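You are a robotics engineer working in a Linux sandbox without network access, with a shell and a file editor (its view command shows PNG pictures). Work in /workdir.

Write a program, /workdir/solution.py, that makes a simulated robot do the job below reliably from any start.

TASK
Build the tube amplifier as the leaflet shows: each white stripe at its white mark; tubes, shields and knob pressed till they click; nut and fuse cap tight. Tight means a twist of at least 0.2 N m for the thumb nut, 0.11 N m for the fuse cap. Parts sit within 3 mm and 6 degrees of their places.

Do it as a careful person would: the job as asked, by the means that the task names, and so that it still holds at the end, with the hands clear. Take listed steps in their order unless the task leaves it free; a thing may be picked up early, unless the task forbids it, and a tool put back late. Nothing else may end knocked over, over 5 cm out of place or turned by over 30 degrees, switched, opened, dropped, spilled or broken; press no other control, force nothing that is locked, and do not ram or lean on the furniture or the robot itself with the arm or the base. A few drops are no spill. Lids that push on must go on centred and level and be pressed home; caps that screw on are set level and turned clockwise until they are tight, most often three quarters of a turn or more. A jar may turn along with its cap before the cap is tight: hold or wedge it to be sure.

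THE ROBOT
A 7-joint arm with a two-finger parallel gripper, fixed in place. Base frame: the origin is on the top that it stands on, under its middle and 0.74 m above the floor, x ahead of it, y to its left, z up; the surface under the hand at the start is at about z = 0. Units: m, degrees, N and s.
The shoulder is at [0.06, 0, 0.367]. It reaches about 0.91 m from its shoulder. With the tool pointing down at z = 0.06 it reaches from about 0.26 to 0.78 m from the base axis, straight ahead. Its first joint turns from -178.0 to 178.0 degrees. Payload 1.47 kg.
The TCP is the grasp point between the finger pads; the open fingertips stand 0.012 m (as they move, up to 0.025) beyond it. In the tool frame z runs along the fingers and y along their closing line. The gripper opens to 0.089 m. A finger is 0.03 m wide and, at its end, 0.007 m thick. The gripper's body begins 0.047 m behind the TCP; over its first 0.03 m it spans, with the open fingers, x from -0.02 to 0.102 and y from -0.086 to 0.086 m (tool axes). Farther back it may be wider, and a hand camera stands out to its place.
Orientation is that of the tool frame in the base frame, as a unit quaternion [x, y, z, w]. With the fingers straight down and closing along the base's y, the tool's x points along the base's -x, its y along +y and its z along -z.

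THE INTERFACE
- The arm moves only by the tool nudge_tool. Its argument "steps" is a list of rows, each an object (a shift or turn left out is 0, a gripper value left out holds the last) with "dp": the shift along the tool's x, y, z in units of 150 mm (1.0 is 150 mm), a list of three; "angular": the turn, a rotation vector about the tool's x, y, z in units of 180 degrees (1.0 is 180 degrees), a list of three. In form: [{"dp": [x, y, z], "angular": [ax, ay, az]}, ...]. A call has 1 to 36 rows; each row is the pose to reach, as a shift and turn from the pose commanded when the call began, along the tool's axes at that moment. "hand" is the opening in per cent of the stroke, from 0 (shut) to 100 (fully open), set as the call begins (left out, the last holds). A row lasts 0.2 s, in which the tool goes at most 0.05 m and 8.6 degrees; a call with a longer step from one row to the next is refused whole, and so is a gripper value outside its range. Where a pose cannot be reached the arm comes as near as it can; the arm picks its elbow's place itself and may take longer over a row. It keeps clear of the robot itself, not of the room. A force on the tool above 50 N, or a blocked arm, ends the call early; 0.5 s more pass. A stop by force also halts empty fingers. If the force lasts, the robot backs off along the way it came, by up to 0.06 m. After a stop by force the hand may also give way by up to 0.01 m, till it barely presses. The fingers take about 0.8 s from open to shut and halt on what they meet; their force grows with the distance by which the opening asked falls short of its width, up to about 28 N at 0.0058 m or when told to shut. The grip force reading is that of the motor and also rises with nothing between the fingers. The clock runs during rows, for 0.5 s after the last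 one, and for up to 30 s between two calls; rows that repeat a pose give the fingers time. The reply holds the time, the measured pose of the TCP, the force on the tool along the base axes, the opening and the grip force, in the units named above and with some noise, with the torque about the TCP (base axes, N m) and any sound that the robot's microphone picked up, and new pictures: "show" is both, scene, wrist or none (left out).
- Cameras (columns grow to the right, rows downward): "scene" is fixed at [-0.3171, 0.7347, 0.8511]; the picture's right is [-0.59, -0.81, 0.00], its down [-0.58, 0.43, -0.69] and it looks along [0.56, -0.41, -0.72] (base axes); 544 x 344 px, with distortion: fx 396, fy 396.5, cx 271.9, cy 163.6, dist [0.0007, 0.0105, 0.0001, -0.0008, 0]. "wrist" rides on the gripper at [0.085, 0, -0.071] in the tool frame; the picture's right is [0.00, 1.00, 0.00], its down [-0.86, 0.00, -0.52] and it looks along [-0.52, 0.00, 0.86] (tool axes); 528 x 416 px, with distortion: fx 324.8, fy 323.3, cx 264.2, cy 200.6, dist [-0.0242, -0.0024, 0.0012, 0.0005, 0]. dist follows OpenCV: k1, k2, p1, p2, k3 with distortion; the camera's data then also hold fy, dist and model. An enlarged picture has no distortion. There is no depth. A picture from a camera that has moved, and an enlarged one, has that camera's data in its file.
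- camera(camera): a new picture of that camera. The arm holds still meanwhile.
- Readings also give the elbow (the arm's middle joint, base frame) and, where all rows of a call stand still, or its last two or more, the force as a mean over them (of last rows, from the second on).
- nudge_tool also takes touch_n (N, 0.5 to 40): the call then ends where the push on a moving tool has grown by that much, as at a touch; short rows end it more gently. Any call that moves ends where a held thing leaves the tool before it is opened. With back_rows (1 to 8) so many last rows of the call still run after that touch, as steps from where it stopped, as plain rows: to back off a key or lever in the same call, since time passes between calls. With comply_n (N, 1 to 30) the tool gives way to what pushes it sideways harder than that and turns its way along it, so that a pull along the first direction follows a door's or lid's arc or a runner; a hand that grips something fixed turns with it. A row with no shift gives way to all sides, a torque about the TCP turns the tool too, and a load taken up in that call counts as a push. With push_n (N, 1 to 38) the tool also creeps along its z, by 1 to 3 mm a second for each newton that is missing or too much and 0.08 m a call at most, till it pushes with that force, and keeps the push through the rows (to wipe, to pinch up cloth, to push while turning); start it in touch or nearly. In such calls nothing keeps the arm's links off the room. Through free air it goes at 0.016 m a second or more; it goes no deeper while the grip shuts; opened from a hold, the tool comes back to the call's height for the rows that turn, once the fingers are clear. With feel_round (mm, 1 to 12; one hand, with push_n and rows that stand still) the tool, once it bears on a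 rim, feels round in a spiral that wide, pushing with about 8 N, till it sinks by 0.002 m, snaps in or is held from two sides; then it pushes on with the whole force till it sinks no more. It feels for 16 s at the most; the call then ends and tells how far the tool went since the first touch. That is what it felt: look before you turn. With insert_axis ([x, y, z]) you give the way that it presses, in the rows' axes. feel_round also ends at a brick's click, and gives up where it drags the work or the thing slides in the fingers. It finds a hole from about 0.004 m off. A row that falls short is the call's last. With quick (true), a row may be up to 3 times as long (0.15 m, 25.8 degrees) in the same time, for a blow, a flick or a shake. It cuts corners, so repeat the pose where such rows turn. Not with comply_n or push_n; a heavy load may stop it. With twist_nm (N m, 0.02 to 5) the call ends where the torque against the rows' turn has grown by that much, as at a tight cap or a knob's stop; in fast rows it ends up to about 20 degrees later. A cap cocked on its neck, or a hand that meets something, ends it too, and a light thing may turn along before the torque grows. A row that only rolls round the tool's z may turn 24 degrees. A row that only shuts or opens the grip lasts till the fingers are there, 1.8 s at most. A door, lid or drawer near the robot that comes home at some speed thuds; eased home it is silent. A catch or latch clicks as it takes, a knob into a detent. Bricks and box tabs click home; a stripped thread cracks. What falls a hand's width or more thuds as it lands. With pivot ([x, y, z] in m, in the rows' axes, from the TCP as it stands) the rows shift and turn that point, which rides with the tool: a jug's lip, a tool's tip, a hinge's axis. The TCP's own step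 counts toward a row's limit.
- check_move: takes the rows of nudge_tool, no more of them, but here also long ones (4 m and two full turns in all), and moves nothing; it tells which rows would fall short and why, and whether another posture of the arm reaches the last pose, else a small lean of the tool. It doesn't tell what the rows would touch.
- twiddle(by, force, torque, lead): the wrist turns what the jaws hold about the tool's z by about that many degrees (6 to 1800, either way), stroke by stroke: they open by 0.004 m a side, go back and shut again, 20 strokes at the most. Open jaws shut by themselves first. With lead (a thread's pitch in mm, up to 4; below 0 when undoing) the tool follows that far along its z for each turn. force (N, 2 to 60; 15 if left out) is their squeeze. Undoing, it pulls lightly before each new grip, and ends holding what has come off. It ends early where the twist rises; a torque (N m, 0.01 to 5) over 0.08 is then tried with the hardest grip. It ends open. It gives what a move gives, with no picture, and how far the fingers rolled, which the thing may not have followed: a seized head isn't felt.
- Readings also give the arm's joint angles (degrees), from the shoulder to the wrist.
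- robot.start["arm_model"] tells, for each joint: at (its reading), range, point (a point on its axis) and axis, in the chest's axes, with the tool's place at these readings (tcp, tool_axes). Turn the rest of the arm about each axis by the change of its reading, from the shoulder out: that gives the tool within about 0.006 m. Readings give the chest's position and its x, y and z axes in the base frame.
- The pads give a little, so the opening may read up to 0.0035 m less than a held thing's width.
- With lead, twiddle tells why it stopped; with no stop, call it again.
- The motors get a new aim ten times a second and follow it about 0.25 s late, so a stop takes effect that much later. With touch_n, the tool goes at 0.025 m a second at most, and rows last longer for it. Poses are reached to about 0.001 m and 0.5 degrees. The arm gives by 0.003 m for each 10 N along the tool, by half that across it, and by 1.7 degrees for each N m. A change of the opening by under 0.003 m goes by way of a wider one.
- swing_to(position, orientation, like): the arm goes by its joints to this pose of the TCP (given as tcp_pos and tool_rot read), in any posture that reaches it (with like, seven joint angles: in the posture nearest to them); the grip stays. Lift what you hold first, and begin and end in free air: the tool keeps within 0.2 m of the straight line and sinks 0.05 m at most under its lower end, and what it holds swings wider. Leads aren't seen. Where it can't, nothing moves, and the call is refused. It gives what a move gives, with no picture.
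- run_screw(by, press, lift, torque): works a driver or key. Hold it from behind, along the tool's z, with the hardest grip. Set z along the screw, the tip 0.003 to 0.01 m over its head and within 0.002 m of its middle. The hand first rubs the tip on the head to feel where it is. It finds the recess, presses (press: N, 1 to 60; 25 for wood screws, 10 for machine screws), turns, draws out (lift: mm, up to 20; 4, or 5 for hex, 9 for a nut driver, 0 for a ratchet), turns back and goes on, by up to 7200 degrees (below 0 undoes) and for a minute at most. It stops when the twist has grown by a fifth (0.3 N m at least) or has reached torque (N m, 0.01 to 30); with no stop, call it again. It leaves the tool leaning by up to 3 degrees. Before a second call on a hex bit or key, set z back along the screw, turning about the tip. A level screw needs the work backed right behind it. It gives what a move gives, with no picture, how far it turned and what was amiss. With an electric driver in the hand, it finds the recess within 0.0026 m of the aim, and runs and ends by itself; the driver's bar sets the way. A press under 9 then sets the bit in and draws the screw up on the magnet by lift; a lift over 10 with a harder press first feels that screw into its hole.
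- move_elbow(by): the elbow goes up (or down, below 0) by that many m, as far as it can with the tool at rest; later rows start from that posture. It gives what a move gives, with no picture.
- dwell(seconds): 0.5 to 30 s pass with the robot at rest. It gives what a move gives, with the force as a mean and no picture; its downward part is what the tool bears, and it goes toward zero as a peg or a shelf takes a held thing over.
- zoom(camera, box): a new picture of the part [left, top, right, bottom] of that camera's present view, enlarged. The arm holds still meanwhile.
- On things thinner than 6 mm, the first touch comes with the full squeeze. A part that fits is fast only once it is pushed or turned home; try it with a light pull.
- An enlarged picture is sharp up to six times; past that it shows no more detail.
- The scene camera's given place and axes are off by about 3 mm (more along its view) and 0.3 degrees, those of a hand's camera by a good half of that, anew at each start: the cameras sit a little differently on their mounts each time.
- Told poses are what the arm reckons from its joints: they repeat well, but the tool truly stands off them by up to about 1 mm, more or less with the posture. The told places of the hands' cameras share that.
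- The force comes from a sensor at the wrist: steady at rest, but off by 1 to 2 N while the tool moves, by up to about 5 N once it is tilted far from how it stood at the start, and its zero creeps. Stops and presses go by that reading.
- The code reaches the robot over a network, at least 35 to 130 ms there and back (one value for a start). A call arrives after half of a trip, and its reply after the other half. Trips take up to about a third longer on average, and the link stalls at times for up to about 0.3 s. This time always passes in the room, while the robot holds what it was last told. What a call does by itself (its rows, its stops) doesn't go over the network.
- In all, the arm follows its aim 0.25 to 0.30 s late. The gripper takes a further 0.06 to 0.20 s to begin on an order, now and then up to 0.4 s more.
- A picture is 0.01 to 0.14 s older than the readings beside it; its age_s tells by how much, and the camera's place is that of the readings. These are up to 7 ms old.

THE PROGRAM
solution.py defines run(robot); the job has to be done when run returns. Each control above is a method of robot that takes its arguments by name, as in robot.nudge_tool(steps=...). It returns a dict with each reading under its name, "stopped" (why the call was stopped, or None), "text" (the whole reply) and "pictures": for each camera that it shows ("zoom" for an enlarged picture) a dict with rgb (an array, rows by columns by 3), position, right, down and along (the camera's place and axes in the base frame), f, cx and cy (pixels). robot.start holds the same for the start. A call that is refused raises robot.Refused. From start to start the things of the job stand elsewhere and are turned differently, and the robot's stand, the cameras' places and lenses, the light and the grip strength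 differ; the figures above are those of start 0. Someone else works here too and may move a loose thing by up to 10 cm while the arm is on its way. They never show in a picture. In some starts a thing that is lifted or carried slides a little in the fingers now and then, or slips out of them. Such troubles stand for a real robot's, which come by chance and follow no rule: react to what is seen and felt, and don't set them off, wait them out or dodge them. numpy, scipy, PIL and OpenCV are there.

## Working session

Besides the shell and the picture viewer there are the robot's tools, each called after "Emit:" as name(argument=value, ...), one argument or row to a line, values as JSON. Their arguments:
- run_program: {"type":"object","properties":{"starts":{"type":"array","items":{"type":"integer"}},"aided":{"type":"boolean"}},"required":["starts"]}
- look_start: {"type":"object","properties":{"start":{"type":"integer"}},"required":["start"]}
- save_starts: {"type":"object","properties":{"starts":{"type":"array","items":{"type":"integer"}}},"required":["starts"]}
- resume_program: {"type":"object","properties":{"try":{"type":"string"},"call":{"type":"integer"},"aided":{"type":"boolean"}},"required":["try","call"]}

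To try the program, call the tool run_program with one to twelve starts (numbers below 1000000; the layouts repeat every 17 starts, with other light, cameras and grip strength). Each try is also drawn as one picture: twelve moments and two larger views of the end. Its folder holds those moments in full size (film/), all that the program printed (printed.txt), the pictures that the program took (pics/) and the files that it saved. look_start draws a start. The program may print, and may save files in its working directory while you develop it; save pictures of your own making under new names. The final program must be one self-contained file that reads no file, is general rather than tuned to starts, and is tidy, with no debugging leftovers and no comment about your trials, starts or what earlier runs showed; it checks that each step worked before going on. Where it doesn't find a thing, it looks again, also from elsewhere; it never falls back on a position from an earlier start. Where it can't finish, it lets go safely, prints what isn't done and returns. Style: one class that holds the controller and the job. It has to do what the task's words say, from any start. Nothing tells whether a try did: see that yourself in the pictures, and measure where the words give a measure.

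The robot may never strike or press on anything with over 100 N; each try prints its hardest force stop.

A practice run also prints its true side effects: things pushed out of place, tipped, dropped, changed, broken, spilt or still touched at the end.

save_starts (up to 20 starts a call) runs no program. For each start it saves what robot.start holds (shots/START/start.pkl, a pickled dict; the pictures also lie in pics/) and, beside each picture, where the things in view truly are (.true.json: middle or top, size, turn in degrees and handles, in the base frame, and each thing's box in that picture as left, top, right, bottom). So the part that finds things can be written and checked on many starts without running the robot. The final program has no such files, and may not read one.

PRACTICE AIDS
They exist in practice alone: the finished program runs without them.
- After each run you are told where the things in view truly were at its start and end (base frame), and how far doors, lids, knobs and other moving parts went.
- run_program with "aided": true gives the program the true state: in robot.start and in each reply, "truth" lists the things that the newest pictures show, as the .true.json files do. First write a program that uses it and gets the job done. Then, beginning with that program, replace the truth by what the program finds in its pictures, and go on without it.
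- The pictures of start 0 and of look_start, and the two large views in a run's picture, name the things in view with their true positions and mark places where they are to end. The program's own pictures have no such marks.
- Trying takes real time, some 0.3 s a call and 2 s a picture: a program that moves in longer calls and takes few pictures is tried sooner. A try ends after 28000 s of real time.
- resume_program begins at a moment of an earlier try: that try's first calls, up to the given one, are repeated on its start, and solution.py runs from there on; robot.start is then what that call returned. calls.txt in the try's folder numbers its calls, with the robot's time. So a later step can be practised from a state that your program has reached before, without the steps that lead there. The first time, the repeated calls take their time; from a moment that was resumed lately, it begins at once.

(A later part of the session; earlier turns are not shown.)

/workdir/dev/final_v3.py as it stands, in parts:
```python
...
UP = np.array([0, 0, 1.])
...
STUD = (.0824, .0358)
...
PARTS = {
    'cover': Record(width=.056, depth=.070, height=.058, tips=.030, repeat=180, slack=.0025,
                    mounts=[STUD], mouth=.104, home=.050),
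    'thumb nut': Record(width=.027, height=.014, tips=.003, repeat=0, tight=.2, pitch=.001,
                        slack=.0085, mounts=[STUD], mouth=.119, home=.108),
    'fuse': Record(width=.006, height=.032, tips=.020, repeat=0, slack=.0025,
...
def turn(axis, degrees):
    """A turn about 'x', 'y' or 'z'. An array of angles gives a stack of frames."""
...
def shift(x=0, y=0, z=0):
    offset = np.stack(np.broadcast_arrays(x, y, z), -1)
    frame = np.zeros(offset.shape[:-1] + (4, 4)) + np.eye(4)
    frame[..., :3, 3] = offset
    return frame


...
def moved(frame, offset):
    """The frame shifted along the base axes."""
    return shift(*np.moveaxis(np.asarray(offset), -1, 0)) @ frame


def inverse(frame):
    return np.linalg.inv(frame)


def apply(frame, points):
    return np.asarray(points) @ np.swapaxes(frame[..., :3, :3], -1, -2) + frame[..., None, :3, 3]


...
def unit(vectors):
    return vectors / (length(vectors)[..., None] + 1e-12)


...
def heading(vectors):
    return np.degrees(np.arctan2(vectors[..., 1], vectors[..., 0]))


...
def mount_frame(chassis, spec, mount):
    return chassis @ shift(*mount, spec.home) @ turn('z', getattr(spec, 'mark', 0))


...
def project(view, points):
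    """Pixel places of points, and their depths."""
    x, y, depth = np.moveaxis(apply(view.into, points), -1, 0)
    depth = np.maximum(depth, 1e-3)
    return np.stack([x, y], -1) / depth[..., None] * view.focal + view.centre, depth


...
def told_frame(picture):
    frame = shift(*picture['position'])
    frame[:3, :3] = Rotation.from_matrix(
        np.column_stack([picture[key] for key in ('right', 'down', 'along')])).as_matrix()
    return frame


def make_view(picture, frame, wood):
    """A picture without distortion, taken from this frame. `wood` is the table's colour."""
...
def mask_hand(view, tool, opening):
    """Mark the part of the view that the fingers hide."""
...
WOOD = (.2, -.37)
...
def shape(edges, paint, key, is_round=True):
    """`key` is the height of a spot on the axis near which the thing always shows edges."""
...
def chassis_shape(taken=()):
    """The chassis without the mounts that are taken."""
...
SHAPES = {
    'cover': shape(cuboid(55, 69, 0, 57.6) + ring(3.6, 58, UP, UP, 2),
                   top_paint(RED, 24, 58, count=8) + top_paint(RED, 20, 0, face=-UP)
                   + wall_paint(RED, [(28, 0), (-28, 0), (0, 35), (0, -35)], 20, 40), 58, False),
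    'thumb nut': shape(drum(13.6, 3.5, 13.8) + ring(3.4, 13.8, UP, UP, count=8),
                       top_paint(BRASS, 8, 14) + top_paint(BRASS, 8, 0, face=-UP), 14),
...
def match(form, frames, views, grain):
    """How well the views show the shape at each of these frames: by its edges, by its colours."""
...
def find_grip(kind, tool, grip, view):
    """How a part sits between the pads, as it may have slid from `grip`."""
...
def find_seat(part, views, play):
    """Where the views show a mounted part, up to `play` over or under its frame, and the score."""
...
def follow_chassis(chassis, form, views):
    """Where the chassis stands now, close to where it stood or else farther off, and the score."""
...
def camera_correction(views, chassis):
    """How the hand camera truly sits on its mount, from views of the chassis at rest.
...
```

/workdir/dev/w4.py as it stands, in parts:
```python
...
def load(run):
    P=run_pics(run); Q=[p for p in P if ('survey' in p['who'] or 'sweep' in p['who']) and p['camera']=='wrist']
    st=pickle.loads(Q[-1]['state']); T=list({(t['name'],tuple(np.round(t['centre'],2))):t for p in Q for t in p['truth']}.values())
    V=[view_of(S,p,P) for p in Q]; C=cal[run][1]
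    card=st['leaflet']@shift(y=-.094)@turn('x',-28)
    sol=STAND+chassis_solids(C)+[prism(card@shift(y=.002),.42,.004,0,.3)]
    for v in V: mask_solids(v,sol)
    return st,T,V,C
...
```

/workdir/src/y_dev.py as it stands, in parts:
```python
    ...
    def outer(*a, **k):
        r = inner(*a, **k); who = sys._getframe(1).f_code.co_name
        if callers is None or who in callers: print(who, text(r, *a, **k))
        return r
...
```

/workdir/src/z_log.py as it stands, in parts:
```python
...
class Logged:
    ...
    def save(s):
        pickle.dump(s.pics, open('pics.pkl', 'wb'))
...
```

View /workdir/dev/m277.png

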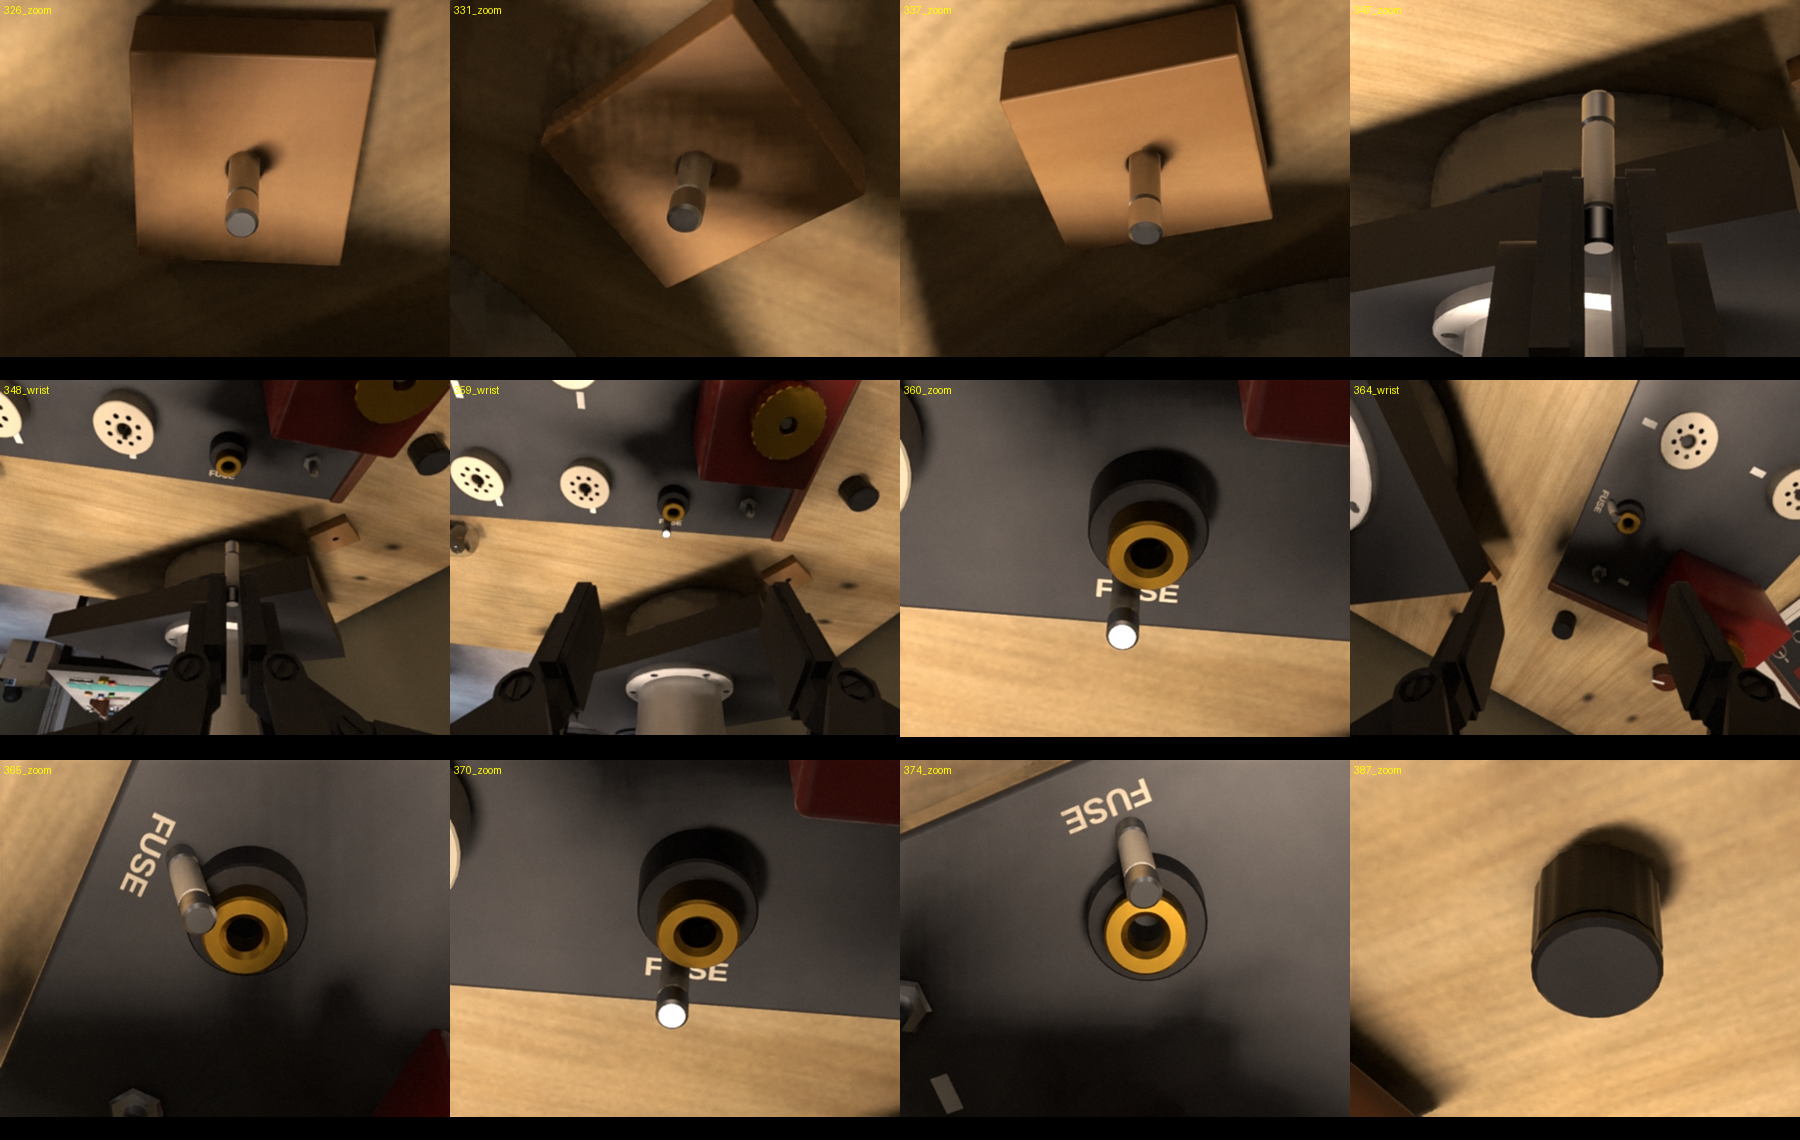

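```bash
cd /workdir && grep -n "def find_grip" -A32 src/b_vision.py; grep -n "FUSE_END" -B2 -A5 src/b_vision.py | head -40; sed -n 196,222p src/c_builder.py; sed -n 312,334p src/c_builder.py; grep -n "def make_view" -A25 src/b_vision.py; grep -n "def told_frame" -A8 src/*.py; cat runs/043_start277/pics/347_zoom.json; echo; cat runs/043_start277/pics/348_wrist.json; echo; cat src/z_log.py | head -80
```

```text
479:def find_grip(kind, tool, grip, view):
480-    """How a part sits between the pads, as it may have slid from `grip`."""
481-    x, z, pitch = map(np.ravel, np.meshgrid(np.linspace(-.01, .01, 41), np.linspace(-.008, .02, 57),
482-                                            np.linspace(-8, 8, 11)))
483-    grips, slide = shift(x, 0, z) @ turn('y', pitch) @ grip, np.hypot(x, z)
484-    edges, _ = match(SHAPES[kind], tool @ grips, [view], .0005)
485-    doubt = np.minimum(15 * slide, .03) + slide + .00035 * np.abs(pitch) / PARTS[kind].height
486-    return grips[np.argmax(edges - doubt)]
487-
488-
489-def find_stripe(thing, views):
490-    """The turn about its axis that brings the thing's x to its white stripe, and the contrast."""
491-    yaws = np.arange(360.)
492-    outward = turn('z', yaws)[:, None, :3, 0]
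493-    if thing.kind == 'knob':
494-        places, normals = outward * np.linspace(.008, .013, 6)[:, None] + .018 * UP, UP
495-    else:
496-        places, normals = outward * .0156 + np.linspace(.017, .029, 6)[:, None] * UP, outward
497-    places, normals = apply(thing.frame, places), normals @ thing.frame[:3, :3].T
498-    total, weight = 0, .3
499-    for view in views:
500-        light = sample(view.tone[..., 2], project(view, places)[0])
501-        light = np.mean([np.roll(light, step, 0) for step in range(-4, 5)], 0)
502-        facing = dot(unit(view.frame[:3, 3] - places), normals)
503-        facing = np.clip(facing - .1, 0, 1) * sees(view, places)
504-        facing = np.minimum(np.roll(facing, 14, 0), np.roll(facing, -14, 0))
505-        beside = np.maximum(np.roll(light, 17, 0), np.roll(light, -17, 0))
506-        total, weight = total + (facing * (light - beside)).sum(1), weight + facing.sum(1)
507-    contrast = np.roll(total / weight, 180 - np.argmax(total / weight))
508-    peak = np.maximum(contrast - contrast.max() / 2, 0)[165:196]
509-    yaw = np.argmax(total / weight) + np.average(np.arange(-15, 16), weights=peak + 1e-9)
510-    return wrap(yaw), contrast.max()
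511-
258-    ('shield', False, slots(19.4, 8, 34, 66)),
259-)}
260:FUSE_END = shape(drum(3.1, 24.9, 31.6), top_paint(GREY, 0, 32, count=1), 32)
261-# The least edge score of a part that sits in its place, and the score of a thing in plain sight.
262-SEATED = {'cover': .36, 'thumb nut': .4, 'fuse': .22, 'fuse cap': .28, 'knob': .34,
263-          'tall tube': .22, 'short tube': .2, 'shield': .36}
264-PLAIN = {'holder': .85, 'block': .85, 'cover': 1., 'thumb nut': 1., 'fuse': .4, 'fuse cap': 1.,
265-         'knob': .85, 'tall tube': .55, 'short tube': .55, 'shield': .95}
--
516-    offsets = np.array(list(itertools.product(ticks, ticks, np.arange(-play, play + 1e-4, .001))))
517-    frames = moved(part.frame, offsets)
518:    edges, _ = match(FUSE_END if part.kind == 'fuse' else SHAPES[part.kind], frames, views, .0006)
519-    return frames[np.argmax(edges - .045 / play * length(offsets))], edges.max()
520-
521-
522-def judge_seat(part, view):
523-    """Whether the view shows the part within 3 mm of its frame, and how far it is turned from it.
    # ------------------------------------------------------------ looking

    def picture(self, point=None, size=None):
        """The hand camera's view: whole, or enlarged to show `size` round a point."""
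        if point is None:
            picture = self.robot.camera(camera='wrist')['pictures']['wrist']
        else:
            lens = self.lens
            pixel, depth = project(lens, apply(inverse(self.tool), [point]))
            half = lens.size / 2 * np.clip(size / depth * lens.focal[0] / lens.size[1], 1 / 6, .99)
            centre = np.clip(pixel[0], half + .1, lens.size - half - .1)
            box = np.r_[centre - half, centre + half].tolist()
            picture = self.robot.zoom(camera='wrist', box=box)['pictures']['zoom']
        view = make_view(picture, self.tool @ self.camera, self.wood)
        if not self.held:
            mask_hand(view, self.tool, self.reply['opening'])
        return view

    def scene_picture(self):
        picture = self.robot.camera(camera='scene')['pictures']['scene']
        return make_view(picture, told_frame(picture), WOOD)

    def close_up(self, part):
        """An enlarged view of the part, without what other things hide."""
        spec = PARTS[part.kind]
        view = self.picture(middle(part), .7 * np.hypot(spec.height, span(spec)) + .045)
        return mask_solids(view, self.covers(middle(part)))
    def chassis_views(self):
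        """Close views of the deck from three sides."""
        spot, views = apply(self.chassis, [(-.05, 0, .063)])[0], []
        for side in (-110, 0, 110):
            if self.look_at(spot, .21, (25,), heading(spot - SHOULDER) + side):
                views += [self.picture(spot, .16), self.picture()]
        return views

    def check_chassis(self, views):
        """Note where the views show the chassis. Returns how far that lies from where it was."""
        solids = STAND + chassis_solids(self.chassis)[1:] + [solid_of(part) for part in self.fitted]
        if self.held:
            solids.append(solid_of(changed(self.held, frame=self.tool @ self.grip)))
        form = chassis_shape([part.mount for part in self.fitted])
        before = self.chassis
        frame, score = follow_chassis(before, form, [mask_solids(view, solids) for view in views])
        if score > .45:
            for part in self.fitted:
                part.frame = frame @ inverse(before) @ part.frame
            self.chassis = frame
        return apart(before, self.chassis)

    def resting_places(self, centre=SHOULDER, radius=.8):
28:def make_view(picture, frame, wood):
29-    """A picture without distortion, taken from this frame. `wood` is the table's colour."""
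30-    focal = np.array([picture['f'], picture.get('fy', picture['f'])])
31-    centre = np.array([picture['cx'], picture['cy']]) - .5
32-    rgb = np.asarray(picture['rgb'], np.float32)
33-    seen = np.ones(rgb.shape[:2], np.float32)
34-    if picture.get('dist') is not None:
35-        matrix = np.array([[focal[0], 0, centre[0]], [0, focal[1], centre[1]], [0, 0, 1]])
36-        rgb, seen = (cv2.undistort(image, matrix, np.array(picture['dist'], float))
37-                     for image in (rgb, seen))
38-    red, green, blue = np.moveaxis(np.log(blur(rgb, .6) + 8), -1, 0)
39-    inside = cv2.erode(np.uint8(seen > .99), np.ones((5, 5)), borderValue=0)
40-    return Record(tone=np.float32(np.dstack([red - green, blue - green, green])), wood=wood,
41-                  frame=frame, into=inverse(frame), focal=focal, centre=centre,
42-                  size=np.array(seen.shape[::-1]), limit=np.float32(9 * inside), maps={})
43-
44-
45-def changed(record, **fields):
46-    return Record(**{**vars(record), **fields})
47-
48-
49-def sees(view, points):
50-    """Which points the view shows."""
51-    pixels, depths = project(view, points)
52-    return (.01 < depths) & (depths < sample(view.limit, pixels))
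53-
src/b_vision.py:21:def told_frame(picture):
src/b_vision.py-22-    frame = shift(*picture['position'])
src/b_vision.py-23-    frame[:3, :3] = Rotation.from_matrix(
src/b_vision.py-24-        np.column_stack([picture[key] for key in ('right', 'down', 'along')])).as_matrix()
src/b_vision.py-25-    return frame
src/b_vision.py-26-
src/b_vision.py-27-
src/b_vision.py-28-def make_view(picture, frame, wood):
src/b_vision.py-29-    """A picture without distortion, taken from this frame. `wood` is the table's colour."""
{"position": [0.3626, -0.157, 0.2042], "right": [-0.4318, -0.9019, -0.0023], "down": [-0.5068, 0.2406, 0.8278], "along": [-0.7462, 0.3586, -0.561], "f": 800.7, "cx": 271.1, "cy": 136.7, "age_s": 0.027}
{"position": [0.3623, -0.157, 0.2039], "right": [-0.4319, -0.9019, -0.0023], "down": [-0.5062, 0.2404, 0.8282], "along": [-0.7465, 0.3589, -0.5604], "f": 324.8, "cx": 264.2, "cy": 200.6, "fy": 323.3, "dist": [-0.0242, -0.0024, 0.0012, 0.0005, 0], "model": "radial", "age_s": 0.021}


# ===== development harness =====
import pickle, time
class Logged:
    def __init__(s, robot):
        s.r = robot; s.Refused = robot.Refused; s.start = robot.start; s.n = 0; s.truth = robot.start.get('truth', []); s.pics = []; s.owner = None; s.limit = globals().get('LIMIT', 1400)
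    def __getattr__(s, name):
        def call(**k):
            import inspect
            who = '/'.join([f.function for f in inspect.stack(0)[1:7] if f.function not in ('follow', 'call', 'build', 'run', 'picture', 'close_up', 'fit', 'fetch', 'persist', 'prepare', '<module>', '_run_code', 'run_path', '_run_module_code', 'move')][:3][::-1])
            s.n += 1
            if s.owner and s.owner.reply['time_s'] > s.start['time_s'] + s.limit: raise SystemError('dev time limit')
            try: r = getattr(s.r, name)(**k)
            except s.Refused as e:
                print(s.n, who, name, 'REFUSED', str(e)[:200]); raise
            extra = [l[:60 if name != 'check_move' and l.startswith('stopped') else 170] for l in r['text'].split('\n') if l and not l.startswith(('time_s', 'tcp_pos', 'tool_rot', 'contact_force', 'moment', 'opening', 'finger_force', 'joint', 'elbow', 'chest', 'stops so', 'truth', 'mean f', 'pic'))]
            if name in ('camera', 'zoom'):
                s.truth = r.get('truth', []); o = s.owner
                p = list(r['pictures'].values())[0]
                s.pics.append(dict(n=s.n, who=who, pic={a: b for a, b in p.items() if a != 'rgb'}, camera=k['camera'], truth=s.truth, tool=o.tool.copy(), opening=o.reply['opening'], held=o.held and o.held.kind, grip=o.grip, q=o.reply['joint angles'],
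                                   subject=getattr(o, 'subject', None), mount=o.camera, state=pickle.dumps(dict(chassis=o.chassis, table=o.table, leaflet=o.leaflet, loose=o.loose, fitted=o.fitted, camera=o.camera, wood=o.wood))))
                print(s.n, who, name)
            elif name == 'check_move':
                print(s.n, who, 'check', extra)
            else:
                print(s.n, who, len(k.get('steps', [])), {a: (round(b, 2) if isinstance(b, float) else b) for a, b in k.items() if a not in ('steps', 'insert_axis', 'position', 'orientation', 'like', 'pivot')} or '', 't%.0f' % r['time_s'], 'p', *np.round(np.array(r['tcp_pos']) * 1000, 1), 'F', *r['contact_force'], 'Mz', r['moment'][2], 'o%.1f' % (1000 * r['opening']), 'q', *np.round(r['joint angles']).astype(int), extra or '')
            return r
        return call
    def save(s):
        pickle.dump(s.pics, open('pics.pkl', 'wb'))
def run(robot):
    np.set_printoptions(precision=4, suppress=True, linewidth=200)
    log = Logged(robot)
    b = globals().get('Dev', AmplifierBuilder)(log); log.owner = b
    import contextlib
    try:
        with open('log.txt', 'w') as f, contextlib.redirect_stdout(f): b.build()
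    except SystemError as e: print(e)
    finally:
        print(*[l[:150] for l in open('log.txt') if l.startswith(('All', 'Not', 'NO ', 'survey:', 'TROUBLE') + tuple(k + ':' for k in PARTS))][:12], sep='', end='')
        print(*[l[:40] + l[l.find('[\'the'):][:60] + '\n' for l in open('log.txt') if 'leant' in l][:3], end='')
        import resource; log.save(); print('cpu', round(time.process_time()), 'MB', resource.getrusage(0).ru_maxrss // 1000, 'calls', log.n, 'pics', len(log.pics), 'robot time', b.reply['time_s'])
```

```bash
cd /workdir && sed -n 20,50p src/a_geometry.py; sed -n 180,200p src/a_geometry.py; grep -n "def grasp_options" -A48 src/a_geometry.py; sed -n 334,420p src/c_builder.py; ls dev
```

```text
LOOKING = .07
HOVER = .09
TABLE = (.98, .82)
STUD = (.0824, .0358)

# width: between the pads; tips: fingertip height over the foot; mounts: places on the deck;
# mouth and home: height of the foot where it first meets its mount, and when seated;
# repeat: the turn after which the part fits again (0: any); mark: where its stripe has to point;
# slack: for a part that does not click, how far over its home it counts as put on.
PARTS = {
    'cover': Record(width=.056, depth=.070, height=.058, tips=.030, repeat=180, slack=.0025,
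                    mounts=[STUD], mouth=.104, home=.050),
    'thumb nut': Record(width=.027, height=.014, tips=.003, repeat=0, tight=.2, pitch=.001,
                        slack=.0085, mounts=[STUD], mouth=.119, home=.108),
    'fuse': Record(width=.006, height=.032, tips=.020, repeat=0, slack=.0025,
                   mounts=[(.0468, -.0465)], mouth=.068, home=.052),
    'fuse cap': Record(width=.026, height=.025, tips=.009, repeat=0, tight=.11, pitch=.002,
                       slack=.0078, mounts=[(.0468, -.0465)], mouth=.0696, home=.0625),
    'knob': Record(width=.031, height=.018, tips=.004, repeat=360, mark=90,
                   mounts=[(.1053, -.0465)], mouth=.064, home=.053),
    'tall tube': Record(width=.035, height=.101, tips=.056, repeat=360, mark=-90,
                        mounts=[(-.0155, .0423), (-.088, .0423)], mouth=.063, home=.0515),
    'short tube': Record(width=.031, height=.073, tips=.038, repeat=360, mark=-90,
                         mounts=[(-.0155, -.0363), (-.088, -.0363)], mouth=.063, home=.0515),
    'shield': Record(width=.039, height=.078, tips=.048, repeat=0,
                     mounts=[(-.0155, -.0363), (-.088, -.0363)], mouth=.1245, home=.050),
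}
# holes: where the parts of these kinds stand; floor: the height of their feet there.
RACKS = {
    'holder': Record(width=.124, depth=.124, height=.018, kinds=('tall tube', 'short tube'),
                     holes=[(x, y) for x in (-.035, .035) for y in (-.035, .035)], floor=.005),


def chassis_solids(chassis):
    stud = chassis @ shift(*STUD)
    core = [prism(stud, .048, .063, 0, .104, margin=.002), cylinder(stud, .006, 0, .119, .002)]
    for solid in core:
        solid.transformer = True
    return [prism(chassis, .294, .164, 0, .051, margin=.003)] + core


def mount_solids(chassis):
    """The sockets and the fuse holder."""
    return [cylinder(chassis @ shift(*mount), width, 0, height, .002)
            for kind, width, height in (('tall tube', .034, .063), ('short tube', .034, .063),
                                        ('fuse', .017, .0686)) for mount in PARTS[kind].mounts]


def mount_frame(chassis, spec, mount):
    return chassis @ shift(*mount, spec.home) @ turn('z', getattr(spec, 'mark', 0))


358:def grasp_options(spec, frame, floor=0.):
359-    """Tool frames in the part's frame, by yaw and by style, and what each of them costs."""
360-    yaws = np.arange(0, 360, 90 if hasattr(spec, 'depth') else 10)
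361-    clearance = .003 if is_upright(frame) or spec.height > .04 else .0016
362-    if is_upright(frame):
363-        tilts = np.array([0, 8, -8, 16, -16, 25, -25, 35, -35, 45, -45, 55, -55])
364-        angles = np.radians(np.abs(tilts))
365-        heights, bites = spec.tips + .012 * np.cos(angles) + .015 * np.sin(angles), .012
366-        costs = (tilts / 16) ** 2
367-    else:
368-        slants = np.array([45, 55, 65, 78, 90, 105, 125, 135, 155, 175])
369-        tilts, shares, bites = map(np.ravel, np.meshgrid(
370-            np.r_[slants, -slants], np.linspace(0, 1, 5), (.012, .007, .004)))
371-        heights = .32 * spec.height + shares * max(.36 * spec.height, .18 * spec.height + .012)
372-        costs = (np.minimum(np.abs(tilts), 90) / 70) ** 2 + 1 - shares + 250 * (.012 - bites)
373-    tip = fingertip(spec.width)
374-    grasps = (turn('z', yaws)[:, None] @ shift(z=heights) @ turn('x', 180) @ turn('y', tilts)
375-              @ shift(z=bites - tip))
376-    tools, hand = frame @ grasps, hand_spheres(spec.width + PLAY)
377-    tips = np.vstack([hand, hand_spheres(spec.width)])
378-    lowest = apply(tools, tips[tips[:, 2] > .01, :3])[..., 2].min(-1)
379-    lift = np.maximum(floor + clearance - lowest, 0) / way_out(tools)[..., 2].clip(.5)
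380-    grasps = inverse(frame) @ moved(tools, lift[..., None] * way_out(tools))
381-    axis = apply(inverse(grasps), np.linspace(.25, 1, 61)[:, None] * spec.height * UP)
382-    covered = .75 * spec.height * ((np.abs(axis[..., 0]) < .015) & (axis[..., 2] < tip)).mean(-1)
383-    body = hand[hand[:, 3] > 0]
384-    room = distance(apply(grasps, body[:, :3]), solid_for(spec, np.eye(4))) - body[:, 3]
385-    good = (room.min(-1) > .003) & (covered > .0018)
386-    good &= (tools[..., 2, 2] < -.55) & (np.abs(tools[..., 2, 1]) < .55)
387-    costs = costs + 12 * tools[..., 2, 1] ** 2 + 5 * np.maximum(1 - covered / .008, 0)
388-    return yaws, grasps, np.where(good, costs, np.inf)
389-
390-
391-def station_risk(tools, spec, solids, rise=None, costs=0.):
392-    """Adds the risk of setting a part down from `rise` at these frames, or else of taking it."""
393-    stops = [(0, 0, PLAY), (0, 0, 0)]
394-    if rise is None:
395-        stops += [(0, back, PLAY) for back in (.02, .05, HOVER)] + [(.02, 0, 0)]
396-    else:
397-        stops += [(up, 0, PLAY) for up in (.015, .035, .06, rise)]
398-    worst = np.where(np.isfinite(costs), np.zeros(tools.shape[:-2]), np.inf)
399-    for up, back, play in stops:
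400-        left = np.isfinite(worst)
401-        if left.any():
402-            there = moved(tools[left] @ shift(z=-back), up * way_out(tools[left]))
403-            cost = risk(there, hand_spheres(span(spec) + play), solids)
404-            if up and rise is None:
405-                # A part that cannot be lifted where it stands can still be drawn aside first.
406-                cost = cost.clip(max=12)
    def resting_places(self, centre=SHOULDER, radius=.8):
        """A fine grid of the places round a centre on which something can lie within reach."""
        x, y = np.meshgrid(*(np.arange(-size / 2 + .012, size / 2 - .01, .004) for size in TABLE))
        places = apply(self.table, np.c_[x.ravel(), y.ravel(), 0 * x.ravel()])
        places = places[(length((places - centre)[:, :2]) < radius)
                        & (length((places - SHOULDER)[:, :2]) < .8)
                        & (distance(places + .08 * UP, UNDER_STAND) > 0)]
        x, y, _ = np.abs(apply(inverse(self.leaflet), places) - [0, .2, 0]).T
        places = places[(x > .21) | (y > .29)]
        racks = [solid_of(thing) for thing in self.loose if thing.kind in RACKS]
        for solid in racks + chassis_solids(self.chassis)[:1]:
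            gaps = distance(places + solid.half[2] * UP, solid)
            places[gaps < 0, 2] = 2 * solid.half[2]
            places = places[(gaps > 0) | (gaps < -.005)]
        return places

    def missing(self):
        """The kinds of which not all things are known."""
        known = [thing.kind for thing in self.loose + self.fitted]
        return [kind for kind, spec in THINGS.items()
                if known.count(kind) < (len(spec.mounts) if kind in PARTS else 1)]

    def forget(self, thing):
        self.loose = [other for other in self.loose if other is not thing]

    def neighbours(self, part):
        """The other loose parts."""
        return [thing for thing in self.loose if thing.kind in PARTS and thing is not part]

    def holes(self, kind):
        """The places in the known racks where a part of this kind can stand."""
        return np.array([apply(rack.frame, [(*hole, spec.floor)])[0] for name, spec in RACKS.items()
                         for rack in self.loose if rack.kind == name and kind in spec.kinds
                         for hole in spec.holes]).reshape(-1, 3)

    def has_room(self, thing):
        """Whether the thing can be there without running into what is known already."""
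        spec = THINGS[thing.kind]
        core = apply(thing.frame, np.outer([.5, .7, .85] if is_upright(thing.frame) else
                                           [.2, .4, .6, .8], spec.height * UP))
        room = min(distance(core, solid).min() for solid in self.surroundings())
        return room > min(spec.width, spec.height) / 4

    def take_stock(self, views, places, least):
        """Add the missing things that the views show with at least this likeness."""
        def worth(thing):
            return likeness(thing) - .2 * self.doubts(thing)

        for group in (RACKS, PARTS):
            masked, found = [mask_solids(view, self.surroundings()) for view in views], []
            for kind in [kind for kind in self.missing() if kind in group]:
                for pose in poses_of(kind, self.tidy):
                    found += [changed(thing, fallen=not self.tidy)
                              for thing in detect(kind, pose, places, masked, 8)]
                if len(self.holes(kind)):
                    found += detect(kind, 'standing', self.holes(kind), masked, 4)
            for thing in sorted(found, key=worth, reverse=True):
                if thing.kind in self.missing() and worth(thing) > least and self.has_room(thing):
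                    self.loose.append(thing)

    def search(self, centre):
        """Look round a place, and ever farther from it, until all things are known again."""
        for radius, reach, least in ((.13, .28, .75), (.3, .33, .7), (1.5, .36, .58)):
            self.tidy &= radius < 1
            places = self.resting_places(centre, radius)
            views = self.sweep(places, reach) if len(places) else []
            if views and radius > 1:
                self.leaflet, _ = max((self.leaflet, .6), find_leaflet(views, self.table),
                                      key=lambda fit: fit[1])
            for thing in self.loose:
                masked = [mask_solids(view, self.surroundings(thing)) for view in views]
                top = middle(thing) + THINGS[thing.kind].height / 3 * UP
                shown = any(sees(view, [top])[0] for view in masked)
                if (shown and length((top - centre)[:2]) < radius
                        and likeness(settle(thing, masked)) < .7):
                    self.forget(thing)
            if views:
                self.take_stock(views, self.resting_places(centre, radius + .03), least)
            self.look_into_block()
            if not self.missing():
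                return

    def look_into_block(self):
        """A standing fuse hardly shows from afar, so look closely at its hole."""
        for hole in self.holes('fuse'):
            fuse = Record(kind='fuse', frame=shift(*hole), floor=hole[2], fallen=False)
            if 'fuse' in self.missing() and self.doubts(fuse) < 2:
cal.pkl
cal.py
cam.py
data.py
drops.py
e1.py
e2.py
e3.py
e4.py
e5.py
e6.py
final_v1.py
final_v2.py
final_v2b.py
final_v3.py
grips.pkl
kin.py
kin_exp.py
lg.sh
lib0.py
m277.png
mall.sh
mk.sh
mock.py
mock2.py
mock3.py
mock4.py
mock5.py
mock6.py
mont.py
ov.py
ov2.py
res.py
src_bak_0010
src_bak_0200
src_bak_0310
src_bak_0500
src_bak_0555
src_bak_0900
st.py
sub.py
t1.py
t10.py
t11.py
t12.py
t13.py
t2.py
t3.py
t4.py
t5.py
t6.py
t7.py
t8.py
t9.py
tables.pkl
tri.pkl
tri.py
truth.py
v1.py
v2.py
v3.py
v4.py
v5.py
v6.py
v7.py
w1.py
w10.py
w11.py
w12.py
w13.py
w14.py
w15.py
w16.py
w17.py
w18.py
w19.py
w2.py
w20.py
w21.py
w22.py
w23.py
w3.py
w30.py
w31.py
w32.py
w33.py
w34.py
w35.py
w36.py
w37.py
w4.py
w40.py
w41.py
w42.py
w5.py
w6.py
w7.py
w8.py
w9.py
world.py
x
```

```bash
cd /workdir && cat > dev/f277.py <<'E'
import sys, json, numpy as np
sys.path[:0]=['/workdir/dev']
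import final_v3 as S
from final_v3 import *
from PIL import Image
np.set_printoptions(precision=4, suppress=True, linewidth=200)
D='runs/043_start277/pics/'
def pic(k):
    p=json.load(open(D+k+'.json')); p['rgb']=np.array(Image.open(D+k+'.png').convert('RGB')); return p
p0=pic('000_wrist')
cam=np.eye(4); cam[:3,3]=[.085,0,-.071]; cam[:3,0]=[0,1,0]; cam[:3,2]=unit(np.array([-.52,0,.86])); cam[:3,1]=np.cross(cam[:3,2],cam[:3,0])
def V(k):
    p=pic(k); return make_view(p,told_frame(p),WOOD)
for k in ['337_zoom','347_zoom','348_wrist','359_wrist']:
    t=told_frame(pic(k))@inverse(cam); print(k,t[:3,3],t[:3,2],t[:3,0])
def ray(k,u,v):
    p=pic(k); f=told_frame(p); s=p['rgb'].shape[1]/450
    return f[:3,3], unit(f[:3,:3]@np.array([(u*s-p['cx'])/p['f'],(v*s-p['cy'])/p['f'],1]))
def tri(rs):
    A=sum(np.eye(3)-np.outer(d,d) for o,d in rs); b=sum((np.eye(3)-np.outer(d,d))@o for o,d in rs); x=np.linalg.solve(A,b)
    return x,[round(1000*np.linalg.norm(np.cross(x-o,d)),1) for o,d in rs]
print('top',tri([ray('360_zoom',222,255),ray('365_zoom',199,156),ray('370_zoom',222,255),ray('374_zoom',243,132)]))
m=tri([ray('360_zoom',248,175),ray('365_zoom',245,175),ray('370_zoom',248,175),ray('374_zoom',245,176)]);print('mouth',m)
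print('foot',tri([ray('365_zoom',182,97),ray('374_zoom',231,70)]))
print('top in block',tri([ray('326_zoom',242,222),ray('331_zoom',234,217),ray('337_zoom',245,233)]))
home=shift(m[0][0],m[0][1],.052)
part=Record(kind='fuse',frame=home)
for k in ['360_zoom','365_zoom','370_zoom','374_zoom']:
    f,s=find_seat(part,[V(k)],.003); print(k,s,f[:3,3]-home[:3,3])
t=told_frame(pic('347_zoom'))@inverse(cam)
v=V('347_zoom')
o,d=ray('347_zoom',248,247); print('ray top',o,d)
g0=inverse(t)@shift(*(t[:3,3]-.037*UP))
x,z,pitch=map(np.ravel,np.meshgrid(np.linspace(-.012,.012,49),np.linspace(-.012,.02,65),np.linspace(-30,30,21)))
grips=shift(x,0,z)@turn('y',pitch)@g0
e,_=match(SHAPES['fuse'],t@grips,[v],.0005)
for i in np.argsort(-e)[:14]: print(round(e[i],3),x[i].round(4),z[i].round(4),pitch[i],(t@grips[i])[:3,3]-home[:3,3])
g=find_grip('fuse',t,g0,v); print('find_grip',(t@g)[:3,3]-home[:3,3],(t@g)[:3,2],'nominal',(t@g0)[:3,3]-home[:3,3])
E
python dev/f277.py
```

```text
337_zoom [ 0.0726 -0.2006  0.1287] [ 0.0015  0.4195 -0.9077] [ 0.0007 -0.9077 -0.4195]
347_zoom [ 0.2662 -0.1108  0.1752] [-0.3763  0.1824 -0.9084] [ 0.8197 -0.3914 -0.4181]
348_wrist [ 0.2659 -0.1108  0.175 ] [-0.3768  0.1827 -0.9081] [ 0.8194 -0.3914 -0.4188]
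359_wrist [ 0.2762 -0.1195  0.1771] [-0.1843  0.0981 -0.978 ] [ 0.8466 -0.4897 -0.2086]
top (array([ 0.2555, -0.0982,  0.0744]), [np.float64(2.7), np.float64(2.9), np.float64(2.9), np.float64(3.2)])
mouth (array([ 0.262 , -0.1079,  0.0627]), [np.float64(2.6), np.float64(2.8), np.float64(2.8), np.float64(3.2)])
foot (array([ 0.2519, -0.0936,  0.043 ]), [np.float64(1.6), np.float64(1.6)])
top in block (array([ 0.0704, -0.1581,  0.0255]), [np.float64(0.6), np.float64(2.0), np.float64(1.6)])
360_zoom 0.11121684981519911 [0.001  0.0015 0.001 ]
365_zoom 0.04422185186918816 [-0.0015 -0.0015  0.002 ]
370_zoom 0.10725008609898387 [0.001  0.0015 0.001 ]
374_zoom 0.00567852768906232 [ 0.0005 -0.001   0.001 ]
ray top [ 0.3626 -0.157   0.2042] [-0.8383  0.3753 -0.3955]
0.051 0.009 0.0045 30.0 [ 0.0266 -0.0135  0.0834]
0.047 0.0085 0.005 30.0 [ 0.026  -0.0133  0.0831]
0.047 0.0095 0.004 30.0 [ 0.0272 -0.0138  0.0836]
0.045 0.0095 0.004 27.0 [ 0.0256 -0.0131  0.0827]
0.045 0.0105 -0.0055 24.0 [ 0.0284 -0.0145  0.0901]
0.044 0.0085 0.0055 30.0 [ 0.0258 -0.0132  0.0827]
0.044 0.008 0.006 30.0 [ 0.0252 -0.0129  0.0824]
0.044 0.01 -0.005 24.0 [ 0.0278 -0.0142  0.0898]
0.043 0.011 -0.006 24.0 [ 0.029  -0.0147  0.0903]
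0.043 0.009 0.0045 27.0 [ 0.025  -0.0128  0.0824]
0.042 0.01 -0.005 27.0 [ 0.0294 -0.0149  0.0906]
0.042 0.0055 0.0105 30.0 [ 0.0214 -0.0111  0.0794]
0.042 0.0095 0.0035 30.0 [ 0.0274 -0.0139  0.0841]
0.042 0.0095 -0.0045 27.0 [ 0.0288 -0.0146  0.0904]
find_grip [ 0.0088 -0.005   0.0734] [ 0. -0.  1.] nominal [ 0.0042 -0.0028  0.0862]
```

View /workdir/runs/043_start277/pics/347_zoom.png

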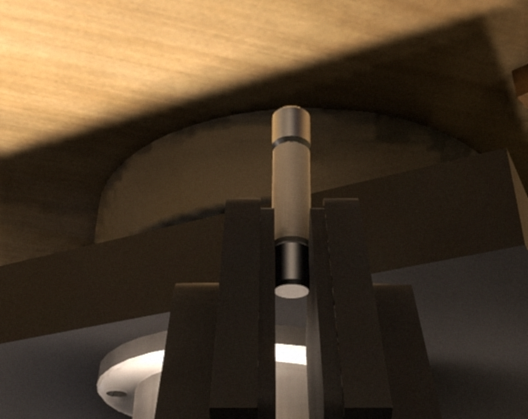

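```bash
cd /workdir; sed -n 281,311p src/c_builder.py; grep -n "def calibrate" -A32 src/b_vision.py; grep -n "def match" -A32 src/b_vision.py; grep -n "'fuse'" -A4 src/b_vision.py | head -50; sed -n 1,40p runs/043_start277/calls.txt | awk '{printf "%s:%s  ",$1,$4}'
```

```text
    def survey(self):
        """Find the chassis, the table and the leaflet, true up the hand camera, and take stock."""
        views = [self.scene_picture()]
        self.rise(.4)
        self.chassis, score = find_chassis(views)
        for bearing in heading(self.tool[:3, 3] - SHOULDER) + np.array([0, -60, 60, -120]):
            if score < .4:
                self.go_high(bearing)
                self.chassis, score = find_chassis([self.picture()])
        if score < .4:
            raise RuntimeError('the chassis is not found')
        self.go_high(heading(self.chassis[:3, 3] - SHOULDER))
        above = self.picture()
        views += [self.scene_picture(), above]
        self.chassis, _ = max(follow_chassis(self.chassis, SHAPES['chassis'], [above]),
                              find_chassis([above]), key=lambda fit: fit[1])
        self.table = find_table(views, self.chassis)
        self.wood = wood_colour(above, self.table)
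        self.leaflet, _ = find_leaflet(views[1:], self.table)
        close = self.chassis_views()
        places = self.resting_places()
        robot = apply(inverse(self.table), [SHOULDER])[0]
        ahead = apply(inverse(self.table), places)[:, 1] > robot[1] - .08
        places = places[ahead & (places[:, 2] < .005)]
        views = self.sweep(places, .36)
        correction, self.chassis = camera_correction(close + views, self.chassis)
        self.camera = self.camera @ correction
        views = [changed(view, frame=view.frame @ correction, into=inverse(view.frame @ correction))
                 for view in views]
        self.take_stock(views, places, .65)

268:def match(form, frames, views, grain):
269-    """How well the views show the shape at each of these frames: by its edges, by its colours."""
270-    if frames[..., 0, 0].size > 4000:
271-        chunks = np.array_split(frames.reshape(-1, 4, 4), frames[..., 0, 0].size // 3000 + 1)
272-        scores = np.hstack([match(form, chunk, views, grain) for chunk in chunks])
273-        return scores.reshape((2,) + frames.shape[:-2])
274-    stack, sums = frames.reshape(-1, 4, 4), np.zeros((4, frames[..., 0, 0].size))
275-    for view in views:
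276-        pixels, depths = project(view, stack[:, :3, 3] + form.key * stack[:, :3, 2])
277-        near = (np.abs(pixels - view.size / 2) < view.size / 2
278-                + .04 * view.focal / np.maximum(depths, .1)[:, None]).all(-1) & (depths > .04)
279-        if not near.any():
280-            continue
281-        poses = stack[near]
282-        eyes = dot(poses[:, :3, :3].swapaxes(1, 2), (view.frame - poses)[:, None, :3, 3])
283-        if form.is_round:
284-            poses = poses @ turn('z', heading(eyes))
285-            eyes = np.c_[length(eyes[:, :2]), 0 * eyes[:, 1], eyes[:, 2]]
286-        lens = np.c_[np.diag(view.focal), view.centre]
287-        lens = np.float32(np.vstack([lens, UP]) @ (view.into @ poses)[:, :3]).swapaxes(0, 1)
288-        edges = edge_map(view, grain * view.focal[0] / np.median(depths[near]))
289-
290-        def facing(places, normals):
291-            return np.float32(eyes) @ np.float32(normals.T) > dot(places, normals)
292-
293-        def look(image, places):
294-            x, y, depth = lens @ np.float32(np.c_[places, np.ones(len(places))].T)
295-            depth = np.maximum(depth, .01)
296-            x, y = x / depth, y / depth
297-            return x, y, depth, *cv2.split(cv2.remap(image, x, y, cv2.INTER_LINEAR))
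298-
299-        places, stretches, *normals = np.split(form.edges, 4, 1)
300-        x, y, depth, even, odd, limit = look(edges, places)
232:    'fuse': shape(drum(3.1, .3, 6.8) + flanks(2.9, 7, 25) + drum(3.1, 24.9, 31.6),
233-                  top_paint(GREY, 0, 32, count=1) + side_paint(GREY, 2, 10, 20), 16),
234-    'fuse cap': shape(button(12.9, 25), top_paint(GREY, 7, 25) + side_paint(GREY, 12, 12)
235-                      + top_paint(GREY, 11, 0, face=-UP), 25),
236-    'knob': shape(button(15.7, 18.2), top_paint(BROWN, 9, 18) + side_paint(BROWN, 15, 8)
--
255:    ('fuse', True, [row for z in (.2, 6.8, 25.2, 31.8) for row in ring(3, z)]),
256-    ('fuse cap', True, ring(9, 0, -UP, -UP)),
257-    ('knob', True, ring(4.7, 0, -UP, -UP) + ring(3.2, 1, -UP, -UP)),
258-    ('shield', False, slots(19.4, 8, 34, 66)),
259-)}
--
262:SEATED = {'cover': .36, 'thumb nut': .4, 'fuse': .22, 'fuse cap': .28, 'knob': .34,
263-          'tall tube': .22, 'short tube': .2, 'shield': .36}
264:PLAIN = {'holder': .85, 'block': .85, 'cover': 1., 'thumb nut': 1., 'fuse': .4, 'fuse cap': 1.,
265-         'knob': .85, 'tall tube': .55, 'short tube': .55, 'shield': .95}
266-
267-
268-def match(form, frames, views, grain):
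--
364:                'fuse': []}.get(kind, ['standing'])
365:    return ['standing', 'lying'] + ([] if 'tube' in kind or kind == 'fuse' else ['overturned'])
366-
367-
368-def likeness(thing):
369-    """How well the thing was seen: about 1 where it is truly there."""
370:    if thing.kind == 'fuse' and thing.fallen:
371-        return (thing.scores[0] - .12) / .3
372-    return (thing.scores[0] + .2 * thing.scores[1]) / PLAIN[thing.kind]
373-
374-
--
411:    if kind == 'fuse':
412-        places = places[likeliest(keys, views, 150, spot_map)]
413-        places = np.vstack([places + (x, y, 0) for x in (-.001, .001) for y in (-.001, .001)])
414-    elif kind in PARTS:
415-        places = places[likeliest(keys, views, max(len(places) // 10, 25000 // len(rests)),
--
420:    edges, colours = match(form, frames, views, {'fuse': .0012, 'holder': .004}.get(kind, .0025))
421-    scores, chosen, floors = edges + .12 * colours, [], []
422-    while len(chosen) < count and scores.max(initial=0) > 0:
423-        place, rest = np.unravel_index(scores.argmax(), scores.shape)
424-        chosen.append(frames[place, rest])
--
426:        alike = (dot(rests[:, :3, 2], rests[rest, :3, 2]) > .8) | (kind == 'fuse')
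427-        scores[np.ix_(length(places - places[place]) < .012, alike)] = 0
428-    if not chosen:
429-        return []
430:    grain = .001 if kind == 'fuse' else .002
431-    frames, scores = refine(form, np.array(chosen), views,
1:camera  2:nudge_tool  3:swing_to  4:camera  5:camera  6:nudge_tool  7:swing_to  8:nudge_tool  9:zoom  10:camera  11:nudge_tool  12:swing_to  13:zoom  14:camera  15:nudge_tool  16:swing_to  17:zoom  18:camera  19:nudge_tool  20:swing_to  21:camera  22:nudge_tool  23:swing_to  24:camera  25:nudge_tool  26:swing_to  27:camera  28:nudge_tool  29:swing_to  30:nudge_tool  31:camera  32:nudge_tool  33:swing_to  34:camera  35:nudge_tool  36:swing_to  37:camera  38:nudge_tool  39:swing_to  40:nudge_tool  
```

```bash
cd /workdir && cat > dev/f277b.py <<'E'
import sys, json, numpy as np, glob, os, pickle
sys.path[:0]=['/workdir/dev']
from final_v3 import *
from PIL import Image
np.set_printoptions(precision=4, suppress=True, linewidth=200)
D='runs/043_start277/pics/'
def pic(k):
    p=json.load(open(D+k+'.json')); p['rgb']=np.array(Image.open(D+k+'.png').convert('RGB')); return p
cam=np.eye(4); cam[:3,3]=[.085,0,-.071]; cam[:3,0]=[0,1,0]; cam[:3,2]=unit(np.array([-.52,0,.86])); cam[:3,1]=np.cross(cam[:3,2],cam[:3,0])
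corr=np.eye(4)
def V(k):
    p=pic(k); return make_view(p,told_frame(p)@corr,WOOD)
names=sorted(os.path.basename(f)[:-4] for f in glob.glob(D+'*.png'))
sv=[n for n in names if 11<=int(n[:3])<=78]
ch=shift(.325,-.098,0)@turn('z',-126)
views=[mask_hand(v,v.frame@inverse(cam),.089) or v for v in map(V,sv)]
corr,ch=camera_correction(views,ch)
print(corr,ch[:3,3],heading(ch[:3,0]))
pickle.dump((corr,ch),open('dev/c277.pkl','wb'))
ch,s=follow_chassis(ch,chassis_shape([STUD]),[V('348_wrist')]);print(ch[:3,3],heading(ch[:3,0]),s)
home=mount_frame(ch,PARTS['fuse'],PARTS['fuse'].mounts[0]); print('home',home[:3,3])
def ray(k,u,v):
    p=pic(k); f=told_frame(p)@corr; s=p['rgb'].shape[1]/450
    return f[:3,3], unit(f[:3,:3]@np.array([(u*s-p['cx'])/p['f'],(v*s-p['cy'])/p['f'],1]))
def tri(rs):
    A=sum(np.eye(3)-np.outer(d,d) for o,d in rs); b=sum((np.eye(3)-np.outer(d,d))@o for o,d in rs); x=np.linalg.solve(A,b)
    return x,[round(1000*np.linalg.norm(np.cross(x-o,d)),1) for o,d in rs]
print('top',tri([ray('360_zoom',222,255),ray('365_zoom',199,156),ray('370_zoom',222,255),ray('374_zoom',243,132)]))
m=tri([ray('360_zoom',248,175),ray('365_zoom',245,175),ray('370_zoom',248,175),ray('374_zoom',245,176)]);print('mouth',m)
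print('foot',tri([ray('365_zoom',182,97),ray('374_zoom',231,70)]))
print('top in block',tri([ray('326_zoom',242,222),ray('331_zoom',234,217),ray('337_zoom',245,233)]))
part=Record(kind='fuse',frame=home)
for k in ['360_zoom','365_zoom','370_zoom','374_zoom']:
    f,s=find_seat(part,[V(k)],.003); print(k,s,f[:3,3]-home[:3,3])
t=told_frame(pic('347_zoom'))@inverse(cam); print('tool-home',t[:3,3]-home[:3,3])
v=V('347_zoom')
g0=inverse(t)@moved(home,.076*UP)
x,z,pitch=map(np.ravel,np.meshgrid(np.linspace(-.012,.012,49),np.linspace(-.012,.02,65),np.linspace(-30,30,21)))
grips=shift(x,0,z)@turn('y',pitch)@g0
e,_=match(SHAPES['fuse'],t@grips,[v],.0005)
for i in np.argsort(-e)[:14]: print(round(e[i],3),x[i].round(4),z[i].round(4),pitch[i],(t@grips[i])[:3,3]-home[:3,3])
g=find_grip('fuse',t,g0,v); print('find_grip',(t@g)[:3,3]-home[:3,3],(t@g)[:3,2],'nominal',(t@g0)[:3,3]-home[:3,3], match(SHAPES['fuse'],t@np.array([g,g0]),[v],.0005)[0])
im=pic('347_zoom')['rgb'].copy()
for G,c in ((g0,(0,255,0)),(g,(255,0,0))):
    for u in project(v,apply(t@G,[(3.1e-3*np.cos(a),3.1e-3*np.sin(a),z) for z in (0,.0068,.025,.032) for a in np.linspace(0,6.28,30)]))[0]: im[int(round(u[1])),int(round(u[0]))]=c
Image.fromarray(im[60:340,200:400]).resize((600,840),0).save('dev/m277.png')
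E
python dev/f277b.py
```

```text
[[ 1.      0.0007  0.0001 -0.003 ]
 [-0.0007  1.     -0.0004  0.0032]
 [-0.0001  0.0004  1.     -0.0014]
 [ 0.      0.      0.      1.    ]] [ 0.3269 -0.0973  0.    ] -125.62999184734853
[ 0.3273 -0.0969  0.    ] -125.68318646676718 0.42008043011766405
home [ 0.2623 -0.1077  0.052 ]
top (array([ 0.2555, -0.0978,  0.0804]), [np.float64(0.1), np.float64(0.4), np.float64(0.1), np.float64(0.3)])
mouth (array([ 0.2619, -0.1074,  0.0688]), [np.float64(0.2), np.float64(0.3), np.float64(0.1), np.float64(0.3)])
foot (array([ 0.25  , -0.0955,  0.0485]), [np.float64(0.3), np.float64(0.3)])
top in block (array([ 0.0726, -0.1575,  0.0304]), [np.float64(0.1), np.float64(0.2), np.float64(0.2)])
360_zoom 0.13778830823498373 [-0.0015 -0.0005  0.003 ]
365_zoom 0.06400520814174397 [ 0.0005  0.0015 -0.003 ]
370_zoom 0.13369427521795482 [-0.0015 -0.001   0.003 ]
374_zoom 0.2408782282990391 [-0.0015  0.0015 -0.003 ]
tool-home [ 0.0039 -0.003   0.1232]
0.173 -0.0025 -0.012 30.0 [ 0.0244 -0.0117  0.0918]
0.168 -0.0025 -0.012 21.0 [ 0.018  -0.0087  0.0893]
0.167 -0.003 -0.0115 30.0 [ 0.0238 -0.0114  0.0916]
0.166 -0.0025 -0.012 27.0 [ 0.0223 -0.0107  0.0909]
0.164 -0.003 -0.012 30.0 [ 0.0239 -0.0115  0.0921]
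0.163 -0.002 -0.012 18.0 [ 0.0163 -0.0078  0.0885]
0.163 -0.0035 -0.011 24.0 [ 0.019  -0.0091  0.0896]
0.162 -0.0055 -0.0095 30.0 [ 0.021  -0.0101  0.0908]
0.162 -0.005 -0.0095 27.0 [ 0.0193 -0.0093  0.0897]
0.162 -0.004 -0.0105 24.0 [ 0.0184 -0.0088  0.0893]
0.162 -0.0035 -0.011 30.0 [ 0.0232 -0.0111  0.0914]
0.162 -0.003 -0.0115 27.0 [ 0.0217 -0.0104  0.0906]
0.161 -0.0025 -0.0115 21.0 [ 0.0178 -0.0086  0.0889]
0.161 -0.003 -0.0115 24.0 [ 0.0196 -0.0094  0.0898]
find_grip [ 0.0002 -0.0001  0.0765] [ 0. -0.  1.] nominal [0.    0.    0.076] [0.1164 0.1059]
```

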